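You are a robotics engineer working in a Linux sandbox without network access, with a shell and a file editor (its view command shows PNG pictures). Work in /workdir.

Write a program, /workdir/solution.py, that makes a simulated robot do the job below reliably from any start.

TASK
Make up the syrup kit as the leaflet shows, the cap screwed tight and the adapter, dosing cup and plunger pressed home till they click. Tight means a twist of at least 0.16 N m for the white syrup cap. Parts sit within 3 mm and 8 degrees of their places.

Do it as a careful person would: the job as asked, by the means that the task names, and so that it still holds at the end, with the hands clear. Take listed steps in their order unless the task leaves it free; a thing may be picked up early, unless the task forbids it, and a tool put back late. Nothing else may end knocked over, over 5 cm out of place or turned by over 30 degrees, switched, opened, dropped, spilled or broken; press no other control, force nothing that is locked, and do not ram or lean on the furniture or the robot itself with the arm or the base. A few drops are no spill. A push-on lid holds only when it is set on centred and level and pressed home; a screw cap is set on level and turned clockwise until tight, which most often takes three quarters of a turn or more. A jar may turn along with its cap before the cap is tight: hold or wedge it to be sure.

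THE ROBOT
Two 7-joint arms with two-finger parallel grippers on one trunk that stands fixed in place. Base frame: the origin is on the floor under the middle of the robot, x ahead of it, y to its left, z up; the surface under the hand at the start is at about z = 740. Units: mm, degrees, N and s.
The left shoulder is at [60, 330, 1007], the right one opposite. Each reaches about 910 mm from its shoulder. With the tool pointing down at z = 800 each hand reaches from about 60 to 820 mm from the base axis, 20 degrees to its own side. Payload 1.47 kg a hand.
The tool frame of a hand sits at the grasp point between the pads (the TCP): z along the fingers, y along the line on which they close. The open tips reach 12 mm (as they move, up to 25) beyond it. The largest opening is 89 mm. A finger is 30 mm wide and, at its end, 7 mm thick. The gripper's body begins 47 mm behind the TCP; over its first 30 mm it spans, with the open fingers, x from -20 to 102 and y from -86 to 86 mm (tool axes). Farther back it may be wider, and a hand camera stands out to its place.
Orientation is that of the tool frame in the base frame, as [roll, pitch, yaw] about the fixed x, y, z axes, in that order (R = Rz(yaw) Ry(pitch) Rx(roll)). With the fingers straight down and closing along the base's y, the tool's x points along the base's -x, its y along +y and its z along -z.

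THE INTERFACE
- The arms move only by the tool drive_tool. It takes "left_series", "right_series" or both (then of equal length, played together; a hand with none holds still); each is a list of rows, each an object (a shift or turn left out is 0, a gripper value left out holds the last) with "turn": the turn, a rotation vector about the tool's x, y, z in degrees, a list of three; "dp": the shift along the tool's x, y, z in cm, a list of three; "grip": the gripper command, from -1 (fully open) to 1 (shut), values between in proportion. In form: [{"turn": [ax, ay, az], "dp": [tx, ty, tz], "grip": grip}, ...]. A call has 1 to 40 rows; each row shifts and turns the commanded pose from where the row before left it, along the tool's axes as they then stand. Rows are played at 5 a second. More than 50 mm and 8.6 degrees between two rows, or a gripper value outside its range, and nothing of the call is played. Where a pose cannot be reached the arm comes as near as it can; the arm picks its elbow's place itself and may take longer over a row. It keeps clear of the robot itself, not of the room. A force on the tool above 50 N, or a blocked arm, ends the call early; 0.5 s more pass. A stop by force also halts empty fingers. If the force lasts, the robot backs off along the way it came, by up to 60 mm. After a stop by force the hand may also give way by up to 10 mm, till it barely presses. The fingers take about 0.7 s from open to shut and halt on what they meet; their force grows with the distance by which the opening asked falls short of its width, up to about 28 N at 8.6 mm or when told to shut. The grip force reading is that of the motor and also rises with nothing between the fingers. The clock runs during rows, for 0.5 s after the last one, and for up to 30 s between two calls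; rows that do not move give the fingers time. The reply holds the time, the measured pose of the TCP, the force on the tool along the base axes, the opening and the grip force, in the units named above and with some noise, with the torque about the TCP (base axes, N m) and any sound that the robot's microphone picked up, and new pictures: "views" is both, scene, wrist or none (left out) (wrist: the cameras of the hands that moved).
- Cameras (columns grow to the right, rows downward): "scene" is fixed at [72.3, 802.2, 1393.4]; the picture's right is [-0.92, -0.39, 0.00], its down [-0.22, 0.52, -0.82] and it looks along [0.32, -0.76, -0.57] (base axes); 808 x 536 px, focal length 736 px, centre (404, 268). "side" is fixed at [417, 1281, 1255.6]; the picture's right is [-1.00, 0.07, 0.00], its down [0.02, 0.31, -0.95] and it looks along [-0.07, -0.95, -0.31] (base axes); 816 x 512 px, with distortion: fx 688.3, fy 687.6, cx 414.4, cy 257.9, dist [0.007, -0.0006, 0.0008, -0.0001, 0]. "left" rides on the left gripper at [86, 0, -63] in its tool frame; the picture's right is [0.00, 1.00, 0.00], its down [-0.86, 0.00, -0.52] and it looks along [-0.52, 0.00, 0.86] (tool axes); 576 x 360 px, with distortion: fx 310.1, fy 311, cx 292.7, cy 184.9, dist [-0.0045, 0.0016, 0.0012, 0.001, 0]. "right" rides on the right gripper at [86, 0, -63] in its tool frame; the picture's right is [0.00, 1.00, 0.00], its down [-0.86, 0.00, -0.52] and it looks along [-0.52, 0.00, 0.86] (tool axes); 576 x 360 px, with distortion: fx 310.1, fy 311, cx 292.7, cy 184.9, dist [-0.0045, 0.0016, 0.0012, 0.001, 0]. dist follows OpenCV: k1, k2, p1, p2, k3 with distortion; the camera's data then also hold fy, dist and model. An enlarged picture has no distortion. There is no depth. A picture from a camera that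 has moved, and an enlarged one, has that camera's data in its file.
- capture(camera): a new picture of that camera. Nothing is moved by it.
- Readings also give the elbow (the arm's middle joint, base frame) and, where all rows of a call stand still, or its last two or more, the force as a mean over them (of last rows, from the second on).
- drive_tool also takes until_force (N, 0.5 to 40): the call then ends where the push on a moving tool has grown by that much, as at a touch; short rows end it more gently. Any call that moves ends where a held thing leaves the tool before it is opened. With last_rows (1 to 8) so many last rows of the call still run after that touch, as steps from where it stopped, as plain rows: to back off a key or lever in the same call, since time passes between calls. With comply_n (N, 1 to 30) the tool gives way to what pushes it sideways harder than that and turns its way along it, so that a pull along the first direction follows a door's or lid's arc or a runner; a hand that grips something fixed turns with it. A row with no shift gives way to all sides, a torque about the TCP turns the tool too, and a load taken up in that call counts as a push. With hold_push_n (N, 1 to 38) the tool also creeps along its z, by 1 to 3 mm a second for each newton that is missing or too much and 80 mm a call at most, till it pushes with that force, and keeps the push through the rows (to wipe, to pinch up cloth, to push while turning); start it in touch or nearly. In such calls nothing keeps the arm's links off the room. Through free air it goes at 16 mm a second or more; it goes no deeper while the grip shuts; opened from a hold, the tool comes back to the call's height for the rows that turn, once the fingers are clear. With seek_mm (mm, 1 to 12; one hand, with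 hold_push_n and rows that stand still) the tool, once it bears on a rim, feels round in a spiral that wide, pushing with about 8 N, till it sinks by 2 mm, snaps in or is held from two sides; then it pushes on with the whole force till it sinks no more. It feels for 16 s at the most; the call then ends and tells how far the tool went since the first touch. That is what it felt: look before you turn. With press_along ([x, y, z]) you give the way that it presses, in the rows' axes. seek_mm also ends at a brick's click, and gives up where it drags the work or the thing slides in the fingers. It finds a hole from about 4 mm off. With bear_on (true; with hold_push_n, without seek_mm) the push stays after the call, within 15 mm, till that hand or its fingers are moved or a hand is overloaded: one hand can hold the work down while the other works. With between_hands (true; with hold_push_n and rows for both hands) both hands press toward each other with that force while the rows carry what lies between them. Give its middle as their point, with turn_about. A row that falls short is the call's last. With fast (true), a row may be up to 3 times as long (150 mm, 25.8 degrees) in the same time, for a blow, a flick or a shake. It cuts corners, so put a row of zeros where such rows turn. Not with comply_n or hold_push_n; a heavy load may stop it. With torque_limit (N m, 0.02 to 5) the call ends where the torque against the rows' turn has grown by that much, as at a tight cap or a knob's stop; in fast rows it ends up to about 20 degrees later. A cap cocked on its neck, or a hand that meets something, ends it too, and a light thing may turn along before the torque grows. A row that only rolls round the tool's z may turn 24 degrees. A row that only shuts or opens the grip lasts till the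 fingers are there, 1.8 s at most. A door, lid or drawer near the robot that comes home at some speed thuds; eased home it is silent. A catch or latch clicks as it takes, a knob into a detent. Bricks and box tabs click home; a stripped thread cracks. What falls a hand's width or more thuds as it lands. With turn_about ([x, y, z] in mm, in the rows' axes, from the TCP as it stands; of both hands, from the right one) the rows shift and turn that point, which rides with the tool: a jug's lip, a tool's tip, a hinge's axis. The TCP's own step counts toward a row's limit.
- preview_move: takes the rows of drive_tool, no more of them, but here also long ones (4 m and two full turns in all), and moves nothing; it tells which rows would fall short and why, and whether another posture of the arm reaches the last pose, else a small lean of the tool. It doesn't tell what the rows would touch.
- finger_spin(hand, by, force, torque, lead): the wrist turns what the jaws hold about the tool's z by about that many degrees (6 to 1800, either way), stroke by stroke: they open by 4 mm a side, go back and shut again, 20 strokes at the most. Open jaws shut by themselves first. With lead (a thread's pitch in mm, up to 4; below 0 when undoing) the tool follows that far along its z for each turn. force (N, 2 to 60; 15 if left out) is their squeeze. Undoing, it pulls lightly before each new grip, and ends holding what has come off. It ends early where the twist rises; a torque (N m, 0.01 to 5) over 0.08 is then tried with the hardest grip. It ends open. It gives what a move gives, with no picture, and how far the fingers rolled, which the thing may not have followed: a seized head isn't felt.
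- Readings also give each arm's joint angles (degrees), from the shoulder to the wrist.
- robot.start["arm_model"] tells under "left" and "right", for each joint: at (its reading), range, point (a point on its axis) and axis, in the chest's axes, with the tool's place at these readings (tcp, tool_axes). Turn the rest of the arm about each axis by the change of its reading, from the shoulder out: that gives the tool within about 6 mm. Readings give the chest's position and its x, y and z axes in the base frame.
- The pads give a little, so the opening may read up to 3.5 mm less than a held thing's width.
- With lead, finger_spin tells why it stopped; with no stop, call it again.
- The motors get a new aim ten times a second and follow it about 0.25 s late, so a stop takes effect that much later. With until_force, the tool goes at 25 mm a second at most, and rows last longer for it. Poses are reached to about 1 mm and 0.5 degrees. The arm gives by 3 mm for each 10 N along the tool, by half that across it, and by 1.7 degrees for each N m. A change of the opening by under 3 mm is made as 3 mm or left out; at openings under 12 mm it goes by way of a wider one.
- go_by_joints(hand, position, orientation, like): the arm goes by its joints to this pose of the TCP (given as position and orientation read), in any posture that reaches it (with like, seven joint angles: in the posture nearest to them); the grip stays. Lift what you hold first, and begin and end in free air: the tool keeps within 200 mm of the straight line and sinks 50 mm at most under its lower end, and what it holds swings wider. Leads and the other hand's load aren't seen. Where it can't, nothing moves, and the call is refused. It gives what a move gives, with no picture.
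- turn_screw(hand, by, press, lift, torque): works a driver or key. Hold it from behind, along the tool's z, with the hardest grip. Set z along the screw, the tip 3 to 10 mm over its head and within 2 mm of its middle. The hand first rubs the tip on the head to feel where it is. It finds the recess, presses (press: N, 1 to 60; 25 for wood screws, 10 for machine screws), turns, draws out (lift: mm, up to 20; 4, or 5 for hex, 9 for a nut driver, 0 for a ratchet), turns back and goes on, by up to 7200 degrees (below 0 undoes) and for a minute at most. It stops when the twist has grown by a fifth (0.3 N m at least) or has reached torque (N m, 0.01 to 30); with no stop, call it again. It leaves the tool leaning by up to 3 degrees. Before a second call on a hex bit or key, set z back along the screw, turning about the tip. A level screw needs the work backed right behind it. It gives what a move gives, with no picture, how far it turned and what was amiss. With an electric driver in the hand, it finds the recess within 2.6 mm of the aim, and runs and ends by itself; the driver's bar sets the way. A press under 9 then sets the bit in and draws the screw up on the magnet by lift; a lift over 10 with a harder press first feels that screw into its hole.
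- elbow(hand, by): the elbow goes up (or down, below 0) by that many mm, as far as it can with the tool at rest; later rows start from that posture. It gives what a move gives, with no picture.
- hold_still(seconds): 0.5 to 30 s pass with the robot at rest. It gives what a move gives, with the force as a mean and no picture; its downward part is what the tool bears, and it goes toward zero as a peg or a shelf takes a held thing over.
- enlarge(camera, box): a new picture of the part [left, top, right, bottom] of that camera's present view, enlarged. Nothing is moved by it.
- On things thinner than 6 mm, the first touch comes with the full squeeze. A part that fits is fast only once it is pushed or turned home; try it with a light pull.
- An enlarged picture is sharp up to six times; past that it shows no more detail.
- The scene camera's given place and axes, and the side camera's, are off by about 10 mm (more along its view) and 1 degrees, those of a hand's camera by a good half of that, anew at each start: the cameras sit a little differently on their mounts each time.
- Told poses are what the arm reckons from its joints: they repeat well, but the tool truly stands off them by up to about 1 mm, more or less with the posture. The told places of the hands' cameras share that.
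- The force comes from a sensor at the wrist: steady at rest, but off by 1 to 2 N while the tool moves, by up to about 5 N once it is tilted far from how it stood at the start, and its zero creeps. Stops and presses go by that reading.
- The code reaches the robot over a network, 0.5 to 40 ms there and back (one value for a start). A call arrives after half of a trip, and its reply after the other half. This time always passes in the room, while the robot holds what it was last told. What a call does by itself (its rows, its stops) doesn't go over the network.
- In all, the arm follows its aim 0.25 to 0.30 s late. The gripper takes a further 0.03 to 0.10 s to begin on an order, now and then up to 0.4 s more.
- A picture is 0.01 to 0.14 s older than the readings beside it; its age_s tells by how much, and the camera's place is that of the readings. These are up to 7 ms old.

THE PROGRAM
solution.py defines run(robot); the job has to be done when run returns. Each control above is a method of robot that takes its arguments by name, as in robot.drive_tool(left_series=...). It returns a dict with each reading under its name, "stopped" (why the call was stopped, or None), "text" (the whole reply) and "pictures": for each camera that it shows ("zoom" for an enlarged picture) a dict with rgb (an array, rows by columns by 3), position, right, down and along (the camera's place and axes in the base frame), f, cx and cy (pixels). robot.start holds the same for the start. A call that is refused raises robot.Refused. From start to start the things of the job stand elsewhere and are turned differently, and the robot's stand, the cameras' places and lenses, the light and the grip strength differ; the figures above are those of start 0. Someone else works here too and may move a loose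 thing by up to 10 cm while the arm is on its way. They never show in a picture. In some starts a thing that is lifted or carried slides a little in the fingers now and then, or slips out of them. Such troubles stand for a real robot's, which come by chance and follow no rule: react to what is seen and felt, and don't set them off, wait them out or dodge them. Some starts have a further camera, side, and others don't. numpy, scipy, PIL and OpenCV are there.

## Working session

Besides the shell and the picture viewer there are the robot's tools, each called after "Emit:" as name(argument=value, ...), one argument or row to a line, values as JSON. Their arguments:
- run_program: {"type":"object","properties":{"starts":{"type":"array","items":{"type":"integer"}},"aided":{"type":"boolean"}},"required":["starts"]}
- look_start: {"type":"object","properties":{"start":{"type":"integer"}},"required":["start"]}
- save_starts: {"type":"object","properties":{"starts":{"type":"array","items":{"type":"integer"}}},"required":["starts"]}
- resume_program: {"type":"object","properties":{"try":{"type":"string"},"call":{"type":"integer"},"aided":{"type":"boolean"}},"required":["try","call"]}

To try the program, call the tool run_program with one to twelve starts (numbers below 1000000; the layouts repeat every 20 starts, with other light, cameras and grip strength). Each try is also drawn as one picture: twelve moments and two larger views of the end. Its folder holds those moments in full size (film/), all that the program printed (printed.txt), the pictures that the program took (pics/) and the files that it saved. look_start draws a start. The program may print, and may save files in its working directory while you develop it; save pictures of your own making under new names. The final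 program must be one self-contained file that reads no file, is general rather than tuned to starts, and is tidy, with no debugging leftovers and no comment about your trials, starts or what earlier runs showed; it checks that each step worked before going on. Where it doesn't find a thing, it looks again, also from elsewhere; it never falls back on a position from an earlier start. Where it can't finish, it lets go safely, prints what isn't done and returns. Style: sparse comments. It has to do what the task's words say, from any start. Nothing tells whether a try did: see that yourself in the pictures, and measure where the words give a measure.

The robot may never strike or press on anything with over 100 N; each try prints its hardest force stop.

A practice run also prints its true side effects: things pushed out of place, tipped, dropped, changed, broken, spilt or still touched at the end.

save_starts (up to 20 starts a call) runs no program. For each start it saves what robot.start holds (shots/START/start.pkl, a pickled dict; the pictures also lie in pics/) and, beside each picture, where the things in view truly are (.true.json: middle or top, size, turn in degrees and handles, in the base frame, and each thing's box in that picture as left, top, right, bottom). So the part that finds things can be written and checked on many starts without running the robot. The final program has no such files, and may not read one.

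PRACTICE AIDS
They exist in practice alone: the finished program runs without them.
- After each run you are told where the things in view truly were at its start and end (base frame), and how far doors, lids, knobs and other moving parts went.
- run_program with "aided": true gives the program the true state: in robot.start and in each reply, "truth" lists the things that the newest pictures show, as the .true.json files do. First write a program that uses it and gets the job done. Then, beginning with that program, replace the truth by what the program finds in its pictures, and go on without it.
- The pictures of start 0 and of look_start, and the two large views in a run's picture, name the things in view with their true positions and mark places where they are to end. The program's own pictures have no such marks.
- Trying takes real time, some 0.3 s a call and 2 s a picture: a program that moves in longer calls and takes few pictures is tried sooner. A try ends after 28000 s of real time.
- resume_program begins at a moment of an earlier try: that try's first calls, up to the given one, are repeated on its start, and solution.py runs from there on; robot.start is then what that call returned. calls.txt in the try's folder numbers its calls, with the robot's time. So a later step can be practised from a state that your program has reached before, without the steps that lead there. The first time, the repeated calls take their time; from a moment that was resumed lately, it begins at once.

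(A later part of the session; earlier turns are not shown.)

View /workdir/runs/002_start0/pics/001_zoom.png

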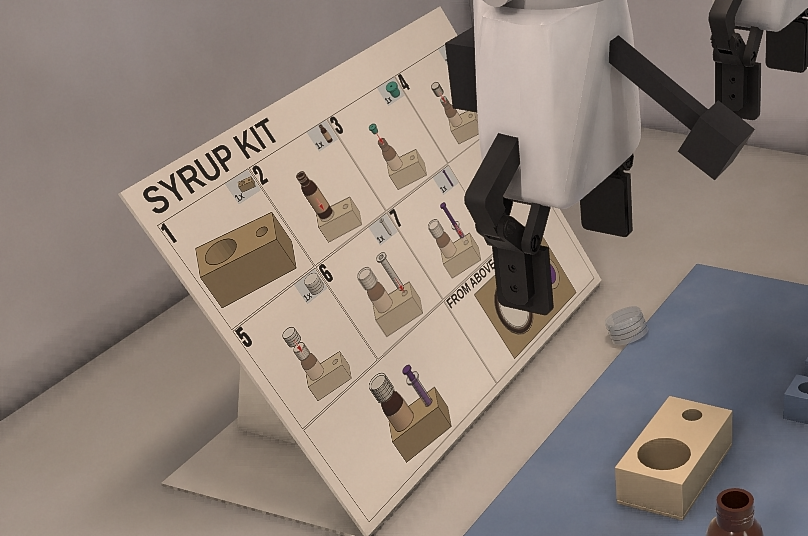

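View /workdir/runs/002_start0/pics/005_zoom.png

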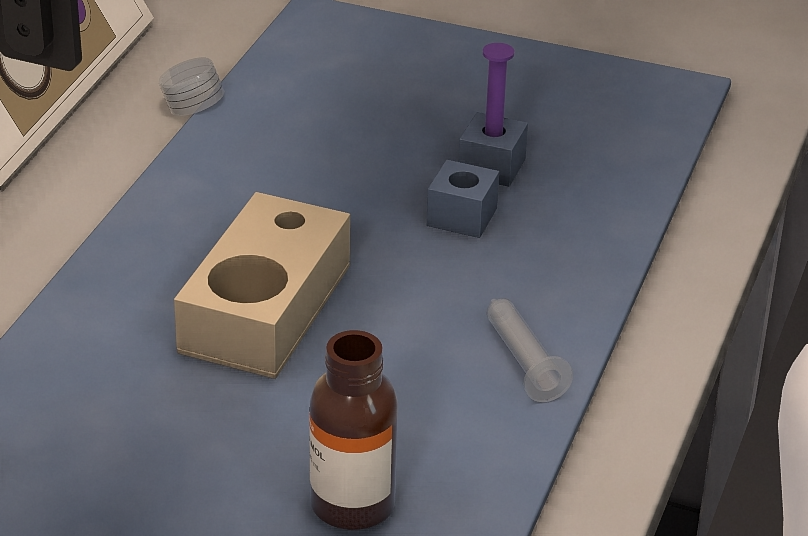

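View /workdir/runs/002_start0/pics/006_zoom.png

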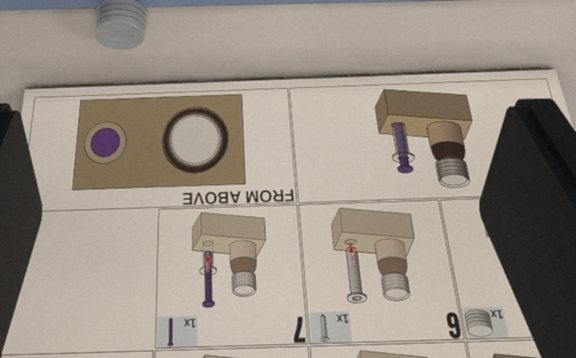

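```bash
cd /workdir; cat > /tmp/tab.py <<'EOF'
import pickle, json, glob
for s in range(20):
    d = pickle.load(open(f'shots/{s}/start.pkl','rb'))
    th={}
    for f in glob.glob(f'shots/{s}/pics/*.true.json'):
        for t in json.load(open(f))['things']: th[t['name']]=t
    print('start',s,list(d['pictures']), d['left_position'], d['right_position'], d['chest position'], d['chest axes'][0], 'scene', d['pictures']['scene']['position'])
    for n,t in th.items():
        print('   ',n[:22].ljust(22),t['centre'],t['size'],t['yaw'],t['tilt'],t['foot_top_z'])
EOF
python3 /tmp/tab.py
```

```text
start 0 ['scene', 'right', 'left', 'side'] [402.2, 229.1, 1043.6] [388.9, -44.6, 1052.0] [0.1, -0.1, 1007.0] [1.0, 0.0004, 0.0] scene [  72.3  802.2 1393.4]
    beige kit holder       [421.0, 50.0, 766.0] [104.0, 56.0, 36.0] -89.0 0 [748.0, 784.0]
    brown syrup bottle     [322.0, 169.0, 795.0] [40.0, 40.0, 94.0] 101.0 0 [748.0, 842.0]
    oral syringe barrel    [283.0, 34.0, 758.0] [26.0, 26.0, 76.0] -140.0 85 [742.0, 774.0]
    teal neck adapter      [507.0, 226.0, 754.0] [24.0, 24.0, 13.0] 49.0 0 [748.0, 761.0]
    white syrup cap        [401.0, 362.0, 758.0] [32.0, 32.0, 20.0] -125.0 0 [748.0, 768.0]
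    clear dosing cup       [551.0, -127.0, 756.0] [36.0, 36.0, 22.0] 5.0 21 [740.0, 773.0]
    purple plunger         [353.0, -126.0, 788.0] [18.0, 18.0, 80.0] -89.0 0 [748.0, 828.0]
    syrup work board       [391.0, 50.0, 757.0] [660.0, 300.0, 34.0] -89.0 0 [740.0, 774.0]
    syrup leaflet          [709.0, 1.0, 873.0] [420.0, 193.0, 265.0] -88.0 0 [740.0, 1005.0]
start 1 ['scene', 'right', 'left', 'side'] [384.2, 78.1, 1104.4] [380.7, -262.2, 1084.8] [-0.0, -0.0, 1007.2] [1.0, 0.0004, 0.0] scene [ 830.4 -236.2 1572.8]
    beige kit holder       [411.0, -91.0, 766.0] [104.0, 56.0, 36.0] -86.0 0 [748.0, 784.0]
    brown syrup bottle     [504.0, -94.0, 795.0] [40.0, 40.0, 94.0] -26.0 0 [748.0, 842.0]
    oral syringe barrel    [528.0, 41.0, 755.0] [26.0, 26.0, 76.0] 41.0 93 [736.0, 773.0]
    teal neck adapter      [432.0, -178.0, 754.0] [24.0, 24.0, 13.0] -78.0 0 [748.0, 761.0]
    white syrup cap        [332.0, -109.0, 758.0] [32.0, 32.0, 20.0] 62.0 0 [748.0, 768.0]
    clear dosing cup       [486.0, -347.0, 759.0] [36.0, 36.0, 22.0] -117.0 0 [748.0, 769.0]
    purple plunger         [354.0, -270.0, 788.0] [18.0, 18.0, 80.0] -86.0 0 [748.0, 828.0]
    syrup work board       [381.0, -93.0, 757.0] [660.0, 300.0, 34.0] -86.0 0 [740.0, 774.0]
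    syrup leaflet          [673.0, -6.0, 873.0] [420.0, 193.0, 265.0] -89.0 0 [740.0, 1005.0]
start 2 ['scene', 'right', 'left', 'side'] [457.8, 68.2, 1018.2] [448.9, -474.8, 1103.7] [-0.0, -0.0, 1006.9] [1.0, 0.0004, 0.0] scene [ 948.2 -522.8 1503.9]
    beige kit holder       [584.0, -128.0, 766.0] [104.0, 56.0, 36.0] -91.0 0 [748.0, 784.0]
    brown syrup bottle     [685.0, -202.0, 795.0] [40.0, 40.0, 94.0] 12.0 0 [748.0, 842.0]
    oral syringe barrel    [612.0, -344.0, 758.0] [26.0, 26.0, 76.0] 126.0 85 [742.0, 774.0]
    teal neck adapter      [621.0, 143.0, 754.0] [24.0, 24.0, 13.0] -53.0 0 [748.0, 761.0]
    white syrup cap        [455.0, -39.0, 758.0] [32.0, 32.0, 20.0] -70.0 0 [748.0, 768.0]
    clear dosing cup       [611.0, -415.0, 759.0] [36.0, 36.0, 22.0] 85.0 0 [748.0, 769.0]
    purple plunger         [509.0, -301.0, 788.0] [18.0, 18.0, 80.0] -91.0 0 [748.0, 828.0]
    syrup work board       [554.0, -127.0, 757.0] [660.0, 300.0, 34.0] -91.0 0 [740.0, 774.0]
start 3 ['scene', 'right', 'left', 'side'] [381.9, 87.4, 1081.6] [389.3, -250.4, 1109.5] [0.0, 0.2, 1007.0] [1.0, 0.0004, 0.0] scene [ 678.3  385.9 1576.8]
    beige kit holder       [571.0, -65.0, 766.0] [104.0, 56.0, 36.0] -88.0 0 [748.0, 784.0]
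    brown syrup bottle     [533.0, 48.0, 795.0] [40.0, 40.0, 94.0] 178.0 0 [748.0, 842.0]
    oral syringe barrel    [695.0, -94.0, 755.0] [26.0, 26.0, 76.0] 44.0 93 [737.0, 773.0]
    teal neck adapter      [594.0, 214.0, 754.0] [24.0, 24.0, 13.0] 43.0 0 [748.0, 761.0]
    white syrup cap        [508.0, 129.0, 758.0] [32.0, 32.0, 20.0] 146.0 0 [748.0, 768.0]
    clear dosing cup       [597.0, -283.0, 759.0] [36.0, 36.0, 22.0] -39.0 0 [748.0, 769.0]
    purple plunger         [507.0, -243.0, 788.0] [18.0, 18.0, 80.0] -88.0 0 [748.0, 828.0]
    syrup work board       [541.0, -67.0, 757.0] [660.0, 300.0, 34.0] -88.0 0 [740.0, 774.0]
start 4 ['scene', 'right', 'left', 'side'] [478.9, 104.6, 1012.9] [436.6, -257.7, 1107.3] [-0.1, 0.0, 1006.9] [1.0, 0.0004, 0.0] scene [ 944.2  343.6 1418.5]
    beige kit holder       [519.0, -74.0, 766.0] [104.0, 56.0, 36.0] -91.0 0 [748.0, 784.0]
    brown syrup bottle     [419.0, 206.0, 795.0] [40.0, 40.0, 94.0] 22.0 0 [748.0, 842.0]
    oral syringe barrel    [607.0, -251.0, 758.0] [26.0, 26.0, 76.0] -57.0 85 [742.0, 774.0]
    teal neck adapter      [406.0, 6.0, 754.0] [24.0, 24.0, 13.0] -147.0 0 [748.0, 761.0]
    white syrup cap        [609.0, 221.0, 758.0] [32.0, 32.0, 20.0] 88.0 0 [748.0, 768.0]
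    clear dosing cup       [461.0, -337.0, 759.0] [36.0, 36.0, 22.0] 40.0 0 [748.0, 769.0]
    purple plunger         [445.0, -248.0, 788.0] [18.0, 18.0, 80.0] -91.0 0 [748.0, 828.0]
    syrup work board       [489.0, -73.0, 757.0] [660.0, 300.0, 34.0] -91.0 0 [740.0, 774.0]
    syrup leaflet          [801.0, -111.0, 873.0] [420.0, 193.0, 265.0] -90.0 0 [740.0, 1005.0]
start 5 ['scene', 'right', 'left', 'side'] [443.2, 133.3, 1055.5] [359.5, -156.9, 1090.6] [0.1, -0.1, 1006.8] [1.0, 0.0, 0.0] scene [ 879.6 -363.2 1477.7]
    beige kit holder       [512.0, 20.0, 766.0] [104.0, 56.0, 36.0] -91.0 0 [748.0, 784.0]
    brown syrup bottle     [521.0, -98.0, 795.0] [40.0, 40.0, 94.0] -177.0 0 [748.0, 842.0]
    oral syringe barrel    [387.0, -147.0, 758.0] [26.0, 26.0, 76.0] -34.0 85 [742.0, 774.0]
    teal neck adapter      [655.0, -2.0, 746.0] [24.0, 24.0, 13.0] -109.0 0 [740.0, 753.0]
    white syrup cap        [451.0, 114.0, 758.0] [32.0, 32.0, 20.0] -93.0 0 [748.0, 768.0]
    clear dosing cup       [385.0, -41.0, 759.0] [36.0, 36.0, 22.0] 33.0 0 [748.0, 769.0]
    purple plunger         [439.0, -153.0, 788.0] [18.0, 18.0, 80.0] -91.0 0 [748.0, 828.0]
    syrup work board       [482.0, 21.0, 757.0] [660.0, 300.0, 34.0] -91.0 0 [740.0, 774.0]
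    syrup leaflet          [813.0, 37.0, 873.0] [420.0, 193.0, 265.0] -84.0 0 [740.0, 1005.0]
start 6 ['scene', 'right', 'left', 'side'] [462.9, 3.2, 1098.6] [423.9, -326.5, 1029.4] [0.0, 0.1, 1007.2] [1.0, 0.0004, 0.0] scene [ 898.5 -492.7 1506. ]
    beige kit holder       [470.0, -107.0, 766.0] [104.0, 56.0, 36.0] -88.0 0 [748.0, 784.0]
    brown syrup bottle     [567.0, 40.0, 795.0] [40.0, 40.0, 94.0] 159.0 0 [748.0, 842.0]
    oral syringe barrel    [605.0, -279.0, 753.0] [26.0, 26.0, 76.0] -42.0 79 [730.0, 776.0]
    teal neck adapter      [505.0, -1.0, 754.0] [24.0, 24.0, 13.0] 90.0 0 [748.0, 761.0]
    white syrup cap        [369.0, -28.0, 758.0] [32.0, 32.0, 20.0] 128.0 0 [748.0, 768.0]
    clear dosing cup       [476.0, -414.0, 759.0] [36.0, 36.0, 22.0] 80.0 0 [748.0, 769.0]
    purple plunger         [406.0, -284.0, 788.0] [18.0, 18.0, 80.0] -88.0 0 [748.0, 828.0]
    syrup work board       [440.0, -108.0, 757.0] [660.0, 300.0, 34.0] -88.0 0 [740.0, 774.0]
    syrup leaflet          [739.0, -48.0, 873.0] [420.0, 193.0, 265.0] -89.0 0 [740.0, 1005.0]
start 7 ['scene', 'right', 'left', 'side'] [465.3, 425.7, 1087.1] [389.0, -46.6, 1048.6] [-0.0, 0.1, 1007.0] [1.0, 0.0004, 0.0] scene [-141.8 -238.9 1482.6]
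    beige kit holder       [408.0, 171.0, 766.0] [104.0, 56.0, 36.0] -89.0 0 [748.0, 784.0]
    brown syrup bottle     [261.0, 404.0, 795.0] [40.0, 40.0, 94.0] 171.0 0 [748.0, 842.0]
    oral syringe barrel    [487.0, 84.0, 758.0] [26.0, 26.0, 76.0] -166.0 85 [742.0, 774.0]
    teal neck adapter      [288.0, 328.0, 754.0] [24.0, 24.0, 13.0] -2.0 0 [748.0, 761.0]
    white syrup cap        [243.0, 160.0, 758.0] [32.0, 32.0, 20.0] -74.0 0 [748.0, 768.0]
    clear dosing cup       [450.0, -149.0, 759.0] [36.0, 36.0, 22.0] 34.0 0 [748.0, 769.0]
    purple plunger         [342.0, -6.0, 788.0] [18.0, 18.0, 80.0] -89.0 0 [748.0, 828.0]
    syrup work board       [378.0, 170.0, 757.0] [660.0, 300.0, 34.0] -89.0 0 [740.0, 774.0]
    syrup leaflet          [727.0, 43.0, 873.0] [420.0, 193.0, 265.0] -109.0 0 [740.0, 1005.0]
start 8 ['scene', 'right', 'left', 'side'] [379.0, 265.9, 1098.2] [456.6, -77.3, 1039.3] [0.0, -0.1, 1007.1] [1.0, 0.0004, 0.0] scene [ 221.9  707.5 1531.1]
    beige kit holder       [465.0, 126.0, 766.0] [104.0, 56.0, 36.0] -91.0 0 [748.0, 784.0]
    brown syrup bottle     [457.0, 6.0, 795.0] [40.0, 40.0, 94.0] 152.0 0 [748.0, 842.0]
    oral syringe barrel    [627.0, 144.0, 750.0] [26.0, 26.0, 76.0] -21.0 86 [729.0, 771.0]
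    teal neck adapter      [429.0, 420.0, 754.0] [24.0, 24.0, 13.0] -100.0 0 [748.0, 761.0]
    white syrup cap        [549.0, 408.0, 758.0] [32.0, 32.0, 20.0] -21.0 0 [748.0, 768.0]
    clear dosing cup       [311.0, -39.0, 759.0] [36.0, 36.0, 22.0] -127.0 0 [748.0, 769.0]
    purple plunger         [391.0, -48.0, 788.0] [18.0, 18.0, 80.0] -91.0 0 [748.0, 828.0]
    syrup work board       [435.0, 127.0, 757.0] [660.0, 300.0, 34.0] -91.0 0 [740.0, 774.0]
    syrup leaflet          [744.0, 25.0, 873.0] [420.0, 193.0, 265.0] -92.0 0 [740.0, 1005.0]
start 9 ['scene', 'right', 'left', 'side'] [381.8, 87.2, 1094.6] [392.7, -244.8, 1109.4] [0.1, 0.0, 1007.0] [1.0, 0.0004, 0.0] scene [ 833.4  227.2 1592.8]
    beige kit holder       [511.0, -20.0, 766.0] [104.0, 56.0, 36.0] -89.0 0 [748.0, 784.0]
    brown syrup bottle     [605.0, 101.0, 795.0] [40.0, 40.0, 94.0] 51.0 0 [748.0, 842.0]
    oral syringe barrel    [455.0, -4.0, 758.0] [26.0, 26.0, 76.0] -1.0 85 [742.0, 774.0]
    teal neck adapter      [508.0, 157.0, 754.0] [24.0, 24.0, 13.0] 47.0 0 [748.0, 761.0]
    white syrup cap        [342.0, -22.0, 758.0] [32.0, 32.0, 20.0] 38.0 0 [748.0, 768.0]
    clear dosing cup       [404.0, -267.0, 759.0] [36.0, 36.0, 22.0] 30.0 0 [748.0, 769.0]
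    purple plunger         [444.0, -196.0, 788.0] [18.0, 18.0, 80.0] -89.0 0 [748.0, 828.0]
    syrup work board       [481.0, -20.0, 757.0] [660.0, 300.0, 34.0] -89.0 0 [740.0, 774.0]
start 10 ['scene', 'right', 'left', 'side'] [461.4, 34.9, 1043.7] [379.3, -375.7, 1066.2] [-0.0, -0.3, 1007.0] [1.0, 0.0004, 0.0] scene [ 361.1  575.5 1323.5]
    beige kit holder       [419.0, -191.0, 766.0] [104.0, 56.0, 36.0] -94.0 0 [748.0, 784.0]
    brown syrup bottle     [282.0, -110.0, 795.0] [40.0, 40.0, 94.0] 127.0 0 [748.0, 842.0]
    oral syringe barrel    [514.0, -176.0, 758.0] [26.0, 26.0, 76.0] -167.0 85 [742.0, 774.0]
    teal neck adapter      [447.0, -274.0, 754.0] [24.0, 24.0, 13.0] 85.0 0 [748.0, 761.0]
    white syrup cap        [490.0, 87.0, 758.0] [32.0, 32.0, 20.0] 55.0 0 [748.0, 768.0]
    clear dosing cup       [517.0, -369.0, 759.0] [36.0, 36.0, 22.0] 178.0 0 [748.0, 769.0]
    purple plunger         [336.0, -360.0, 788.0] [18.0, 18.0, 80.0] -94.0 0 [748.0, 828.0]
    syrup work board       [389.0, -189.0, 757.0] [660.0, 300.0, 34.0] -94.0 0 [740.0, 774.0]
    syrup leaflet          [724.0, -119.0, 873.0] [420.0, 193.0, 265.0] -102.0 0 [740.0, 1005.0]
start 11 ['scene', 'right', 'left', 'side'] [399.1, 543.0, 1062.6] [414.0, -261.2, 1090.8] [-0.1, -0.1, 1007.1] [1.0, 0.0004, 0.0] scene [ 126.   541.9 1677.1]
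    beige kit holder       [534.0, -117.0, 766.0] [104.0, 56.0, 36.0] -87.0 0 [748.0, 784.0]
    brown syrup bottle     [564.0, 170.0, 795.0] [40.0, 40.0, 94.0] 32.0 0 [748.0, 842.0]
    oral syringe barrel    [611.0, -78.0, 758.0] [26.0, 26.0, 76.0] 108.0 85 [742.0, 774.0]
    teal neck adapter      [405.0, 43.0, 754.0] [24.0, 24.0, 13.0] 174.0 0 [748.0, 761.0]
    white syrup cap        [651.0, 80.0, 756.0] [32.0, 32.0, 20.0] 105.0 29 [738.0, 774.0]
    clear dosing cup       [377.0, -327.0, 759.0] [36.0, 36.0, 22.0] 170.0 0 [748.0, 769.0]
    purple plunger         [472.0, -295.0, 788.0] [18.0, 18.0, 80.0] -87.0 0 [748.0, 828.0]
    syrup work board       [504.0, -118.0, 757.0] [660.0, 300.0, 34.0] -87.0 0 [740.0, 774.0]
    red tape gun           [598.0, 686.0, 769.0] [307.0, 125.0, 58.0] 0.0 0 [740.0, 798.0]
start 12 ['scene', 'right', 'left', 'side'] [469.5, 254.5, 1014.3] [371.3, -125.9, 1090.2] [0.2, -0.0, 1007.1] [1.0, 0.0004, 0.0] scene [ 915.   100.  1502.6]
    beige kit holder       [451.0, 43.0, 766.0] [104.0, 56.0, 36.0] -93.0 0 [748.0, 784.0]
    brown syrup bottle     [351.0, 102.0, 795.0] [40.0, 40.0, 94.0] -47.0 0 [748.0, 842.0]
    oral syringe barrel    [423.0, -48.0, 758.0] [26.0, 26.0, 76.0] -134.0 85 [742.0, 774.0]
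    teal neck adapter      [441.0, 234.0, 754.0] [24.0, 24.0, 13.0] -175.0 0 [748.0, 761.0]
    white syrup cap        [376.0, 208.0, 758.0] [32.0, 32.0, 20.0] -53.0 0 [748.0, 768.0]
    clear dosing cup       [509.0, -56.0, 759.0] [36.0, 36.0, 22.0] 81.0 0 [748.0, 769.0]
    purple plunger         [373.0, -128.0, 788.0] [18.0, 18.0, 80.0] -93.0 0 [748.0, 828.0]
    syrup work board       [421.0, 45.0, 757.0] [660.0, 300.0, 34.0] -93.0 0 [740.0, 774.0]
    syrup leaflet          [744.0, 62.0, 873.0] [420.0, 193.0, 265.0] -87.0 0 [740.0, 1005.0]
start 13 ['scene', 'right', 'left', 'side'] [395.4, 240.0, 1109.1] [446.5, -122.6, 1015.3] [-0.2, -0.0, 1007.0] [1.0, 0.0004, 0.0] scene [ 731.9 -500.9 1536.7]
    beige kit holder       [485.0, -5.0, 766.0] [104.0, 56.0, 36.0] -88.0 0 [748.0, 784.0]
    brown syrup bottle     [511.0, 245.0, 795.0] [40.0, 40.0, 94.0] -70.0 0 [748.0, 842.0]
    oral syringe barrel    [475.0, 193.0, 758.0] [26.0, 26.0, 76.0] 93.0 85 [742.0, 774.0]
    teal neck adapter      [359.0, 113.0, 754.0] [24.0, 24.0, 13.0] 152.0 0 [748.0, 761.0]
    white syrup cap        [595.0, 154.0, 758.0] [32.0, 32.0, 20.0] -168.0 0 [748.0, 768.0]
    clear dosing cup       [573.0, -319.0, 759.0] [36.0, 36.0, 22.0] -178.0 0 [748.0, 769.0]
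    purple plunger         [419.0, -182.0, 788.0] [18.0, 18.0, 80.0] -88.0 0 [748.0, 828.0]
    syrup work board       [455.0, -6.0, 757.0] [660.0, 300.0, 34.0] -88.0 0 [740.0, 774.0]
    syrup leaflet          [764.0, 23.0, 873.0] [420.0, 193.0, 265.0] -93.0 0 [740.0, 1005.0]
start 14 ['scene', 'right', 'left', 'side'] [373.9, 272.7, 1089.4] [446.2, -122.8, 1016.8] [0.1, -0.1, 1007.0] [1.0, 0.0004, 0.0] scene [ 293.2  732.2 1312.8]
    beige kit holder       [521.0, 116.0, 766.0] [104.0, 56.0, 36.0] -87.0 0 [748.0, 784.0]
    brown syrup bottle     [362.0, 126.0, 795.0] [40.0, 40.0, 94.0] 58.0 0 [748.0, 842.0]
    oral syringe barrel    [582.0, 72.0, 758.0] [26.0, 26.0, 76.0] -146.0 85 [742.0, 774.0]
    teal neck adapter      [584.0, 272.0, 754.0] [24.0, 24.0, 13.0] -51.0 0 [748.0, 761.0]
    white syrup cap        [471.0, 256.0, 758.0] [32.0, 32.0, 20.0] 115.0 0 [748.0, 768.0]
    clear dosing cup       [452.0, 152.0, 759.0] [36.0, 36.0, 22.0] 76.0 0 [748.0, 769.0]
    purple plunger         [459.0, -62.0, 788.0] [18.0, 18.0, 80.0] -87.0 0 [748.0, 828.0]
    syrup work board       [491.0, 114.0, 757.0] [660.0, 300.0, 34.0] -87.0 0 [740.0, 774.0]
start 15 ['scene', 'right', 'left', 'side'] [421.7, 190.4, 1056.8] [352.3, -172.4, 1095.0] [0.0, -0.0, 1007.0] [1.0, 0.0004, 0.0] scene [ 157.9  574.  1359.4]
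    beige kit holder       [570.0, 7.0, 766.0] [104.0, 56.0, 36.0] -90.0 0 [748.0, 784.0]
    brown syrup bottle     [430.0, 167.0, 795.0] [40.0, 40.0, 94.0] 74.0 0 [748.0, 842.0]
    oral syringe barrel    [453.0, 112.0, 758.0] [26.0, 26.0, 76.0] -50.0 85 [742.0, 774.0]
    teal neck adapter      [578.0, 106.0, 754.0] [24.0, 24.0, 13.0] -128.0 0 [748.0, 761.0]
    white syrup cap        [579.0, -89.0, 758.0] [32.0, 32.0, 20.0] 59.0 0 [748.0, 768.0]
    clear dosing cup       [467.0, -24.0, 759.0] [36.0, 36.0, 22.0] -137.0 0 [748.0, 769.0]
    purple plunger         [501.0, -169.0, 788.0] [18.0, 18.0, 80.0] -90.0 0 [748.0, 828.0]
    syrup work board       [540.0, 7.0, 757.0] [660.0, 300.0, 34.0] -90.0 0 [740.0, 774.0]
start 16 ['scene', 'right', 'left', 'side'] [371.1, 125.1, 1072.3] [416.6, -200.8, 1039.1] [0.2, 0.1, 1007.0] [1.0, 0.0004, 0.0] scene [ 299.4  707.1 1317.1]
    beige kit holder       [422.0, 32.0, 766.0] [104.0, 56.0, 36.0] -93.0 0 [748.0, 784.0]
    brown syrup bottle     [322.0, 148.0, 795.0] [40.0, 40.0, 94.0] 130.0 0 [748.0, 842.0]
    oral syringe barrel    [388.0, -88.0, 758.0] [26.0, 26.0, 76.0] 165.0 85 [742.0, 774.0]
    teal neck adapter      [499.0, 55.0, 754.0] [24.0, 24.0, 13.0] 122.0 0 [748.0, 761.0]
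    white syrup cap        [501.0, 201.0, 758.0] [32.0, 32.0, 20.0] -147.0 0 [748.0, 768.0]
    clear dosing cup       [301.0, 5.0, 759.0] [36.0, 36.0, 22.0] -40.0 0 [748.0, 769.0]
    purple plunger         [343.0, -139.0, 788.0] [18.0, 18.0, 80.0] -93.0 0 [748.0, 828.0]
    syrup work board       [392.0, 34.0, 757.0] [660.0, 300.0, 34.0] -93.0 0 [740.0, 774.0]
    syrup leaflet          [720.0, -92.0, 873.0] [420.0, 193.0, 265.0] -103.0 0 [740.0, 1005.0]
start 17 ['scene', 'right', 'left', 'side'] [448.5, 114.0, 1031.1] [454.4, -274.3, 1008.8] [0.1, 0.1, 1007.0] [1.0, 0.0004, 0.0] scene [  30.7 -354.3 1599.6]
    beige kit holder       [473.0, -91.0, 766.0] [104.0, 56.0, 36.0] -88.0 0 [748.0, 784.0]
    brown syrup bottle     [485.0, -231.0, 795.0] [40.0, 40.0, 94.0] -146.0 0 [748.0, 842.0]
    oral syringe barrel    [367.0, -177.0, 758.0] [26.0, 26.0, 76.0] 139.0 85 [742.0, 774.0]
    teal neck adapter      [377.0, -106.0, 754.0] [24.0, 24.0, 13.0] 69.0 0 [748.0, 761.0]
    white syrup cap        [461.0, 165.0, 758.0] [32.0, 32.0, 20.0] -29.0 0 [748.0, 768.0]
    clear dosing cup       [447.0, -323.0, 759.0] [36.0, 36.0, 22.0] 122.0 0 [748.0, 769.0]
    purple plunger         [409.0, -268.0, 788.0] [18.0, 18.0, 80.0] -88.0 0 [748.0, 828.0]
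    syrup work board       [443.0, -92.0, 757.0] [660.0, 300.0, 34.0] -88.0 0 [740.0, 774.0]
    syrup leaflet          [766.0, -34.0, 873.0] [420.0, 193.0, 265.0] -101.0 0 [740.0, 1005.0]
start 18 ['scene', 'right', 'left', 'side'] [457.0, 329.8, 1029.0] [445.2, -125.7, 1031.4] [0.1, -0.1, 1007.1] [1.0, 0.0, 0.0] scene [ 864.2   66.8 1591.4]
    beige kit holder       [466.0, 175.0, 766.0] [104.0, 56.0, 36.0] -87.0 0 [748.0, 784.0]
    brown syrup bottle     [389.0, 287.0, 795.0] [40.0, 40.0, 94.0] 174.0 0 [748.0, 842.0]
    oral syringe barrel    [544.0, 49.0, 758.0] [26.0, 26.0, 76.0] 150.0 85 [742.0, 774.0]
    teal neck adapter      [592.0, 216.0, 750.0] [24.0, 24.0, 13.0] 5.0 34 [738.0, 762.0]
    white syrup cap        [575.0, 169.0, 758.0] [32.0, 32.0, 20.0] -15.0 0 [748.0, 768.0]
    clear dosing cup       [445.0, 73.0, 759.0] [36.0, 36.0, 22.0] -10.0 0 [748.0, 769.0]
    purple plunger         [406.0, -3.0, 788.0] [18.0, 18.0, 80.0] -87.0 0 [748.0, 828.0]
    syrup work board       [436.0, 174.0, 757.0] [660.0, 300.0, 34.0] -87.0 0 [740.0, 774.0]
    syrup leaflet          [742.0, 28.0, 873.0] [420.0, 193.0, 265.0] -87.0 0 [740.0, 1005.0]
start 19 ['scene', 'right', 'left', 'side'] [349.1, 177.8, 1108.9] [377.2, -105.4, 1065.6] [0.0, -0.0, 1007.0] [1.0, 0.0004, 0.0] scene [ 672.9  604.1 1458.4]
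    beige kit holder       [406.0, 21.0, 766.0] [104.0, 56.0, 36.0] -93.0 0 [748.0, 784.0]
    brown syrup bottle     [454.0, 309.0, 795.0] [40.0, 40.0, 94.0] -36.0 0 [748.0, 842.0]
    oral syringe barrel    [469.0, 202.0, 758.0] [26.0, 26.0, 76.0] -69.0 85 [742.0, 774.0]
    teal neck adapter      [362.0, 289.0, 754.0] [24.0, 24.0, 13.0] 178.0 0 [748.0, 761.0]
    white syrup cap        [280.0, 150.0, 758.0] [32.0, 32.0, 20.0] -58.0 0 [748.0, 768.0]
    clear dosing cup       [247.0, -10.0, 759.0] [36.0, 36.0, 22.0] 135.0 0 [748.0, 769.0]
    purple plunger         [328.0, -151.0, 788.0] [18.0, 18.0, 80.0] -93.0 0 [748.0, 828.0]
    syrup work board       [376.0, 22.0, 757.0] [660.0, 300.0, 34.0] -93.0 0 [740.0, 774.0]
    syrup leaflet          [682.0, 25.0, 873.0] [420.0, 193.0, 265.0] -85.0 0 [740.0, 1005.0]
```

```bash
cd /workdir; mkdir -p view; cat > /tmp/mont.py <<'EOF'
import pickle, cv2, numpy as np
for cam in ['scene']:
  for k in range(4):
    ims=[]
    for s in range(k*6,min(20,k*6+6)):
        d = pickle.load(open(f'shots/{s}/start.pkl','rb'))
        im=d['pictures'][cam]['rgb'][:,:,::-1].copy()
        im=cv2.resize(im,(808,536))
        cv2.putText(im,str(s),(10,30),0,1,(0,255,255),2)
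        ims.append(im)
    while len(ims)<6: ims.append(np.zeros_like(ims[0]))
    cv2.imwrite(f'view/m_{cam}_{k}.png',np.vstack([np.hstack(ims[i*2:i*2+2]) for i in range(3)]))
EOF
python3 /tmp/mont.py; python3 - <<'EOF'
import pickle
for s in range(20):
    d = pickle.load(open(f'/workdir/shots/{s}/start.pkl','rb'))
    print(s,[(k,v['rgb'].shape[:2],v['f']) for k,v in d['pictures'].items()], d['pictures']['side']['position'])
EOF
```

```text
0 [('scene', (536, 808), 736.3), ('right', (360, 576), 310.1), ('left', (360, 576), 310.1), ('side', (512, 816), 688.3)] [ 417.  1281.  1255.6]
1 [('scene', (536, 808), 664.9), ('right', (360, 576), 310.1), ('left', (360, 576), 310.1), ('side', (512, 816), 548.7)] [ 145.9 -293.3 1714.9]
2 [('scene', (536, 808), 637.8), ('right', (360, 576), 310.1), ('left', (360, 576), 310.1), ('side', (512, 816), 640.2)] [ 284.   583.6 1205.7]
3 [('scene', (536, 808), 545.5), ('right', (360, 576), 310.1), ('left', (360, 576), 310.1), ('side', (512, 816), 650.9)] [ 246.3  641.1 1227.9]
4 [('scene', (536, 808), 590.1), ('right', (360, 576), 310.1), ('left', (360, 576), 310.1), ('side', (512, 816), 688.3)] [  82.   630.7 1133.4]
5 [('scene', (536, 808), 627.9), ('right', (360, 576), 310.1), ('left', (360, 576), 310.1), ('side', (512, 816), 688.3)] [ 221.3  732.3 1109.2]
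6 [('scene', (536, 808), 652.9), ('right', (360, 576), 310.1), ('left', (360, 576), 310.1), ('side', (512, 816), 688.3)] [  34.   561.6 1142.9]
7 [('scene', (536, 808), 736.3), ('right', (360, 576), 310.1), ('left', (360, 576), 310.1), ('side', (512, 816), 688.3)] [ 512.   911.5 1084.9]
8 [('scene', (536, 808), 684.1), ('right', (360, 576), 310.1), ('left', (360, 576), 310.1), ('side', (512, 816), 688.3)] [  99.6 1263.  1220. ]
9 [('scene', (536, 808), 599.0), ('right', (360, 576), 310.1), ('left', (360, 576), 310.1), ('side', (512, 816), 688.3)] [ 190.5  665.  1268.3]
10 [('scene', (536, 808), 700.9), ('right', (360, 576), 310.1), ('left', (360, 576), 310.1), ('side', (512, 816), 688.3)] [ 327.2 1291.  1566.2]
11 [('scene', (536, 808), 736.3), ('right', (360, 576), 310.1), ('left', (360, 576), 310.1), ('side', (512, 816), 688.3)] [ 879.1  923.9 1083. ]
12 [('scene', (536, 808), 626.7), ('right', (360, 576), 310.1), ('left', (360, 576), 310.1), ('side', (512, 816), 688.3)] [  -5.1  696.6 1134.5]
13 [('scene', (536, 808), 508.1), ('right', (360, 576), 310.1), ('left', (360, 576), 310.1), ('side', (512, 816), 688.3)] [ -19.7 1040.9 1099.9]
14 [('scene', (536, 808), 736.3), ('right', (360, 576), 310.1), ('left', (360, 576), 310.1), ('side', (512, 816), 688.3)] [ -53.1 1415.5 1449.7]
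15 [('scene', (536, 808), 736.3), ('right', (360, 576), 310.1), ('left', (360, 576), 310.1), ('side', (512, 816), 688.3)] [ 910.6  965.  1365.2]
16 [('scene', (536, 808), 736.3), ('right', (360, 576), 310.1), ('left', (360, 576), 310.1), ('side', (512, 816), 688.3)] [-231.5 -383.8 1232.3]
17 [('scene', (536, 808), 712.2), ('right', (360, 576), 310.1), ('left', (360, 576), 310.1), ('side', (512, 816), 688.3)] [ 222.6  714.4 1070. ]
18 [('scene', (536, 808), 641.8), ('right', (360, 576), 310.1), ('left', (360, 576), 310.1), ('side', (512, 816), 688.3)] [  49.6  781.8 1175.6]
19 [('scene', (536, 808), 736.3), ('right', (360, 576), 310.1), ('left', (360, 576), 310.1), ('side', (512, 816), 688.3)] [ -67.5  800.1 1052.2]
```

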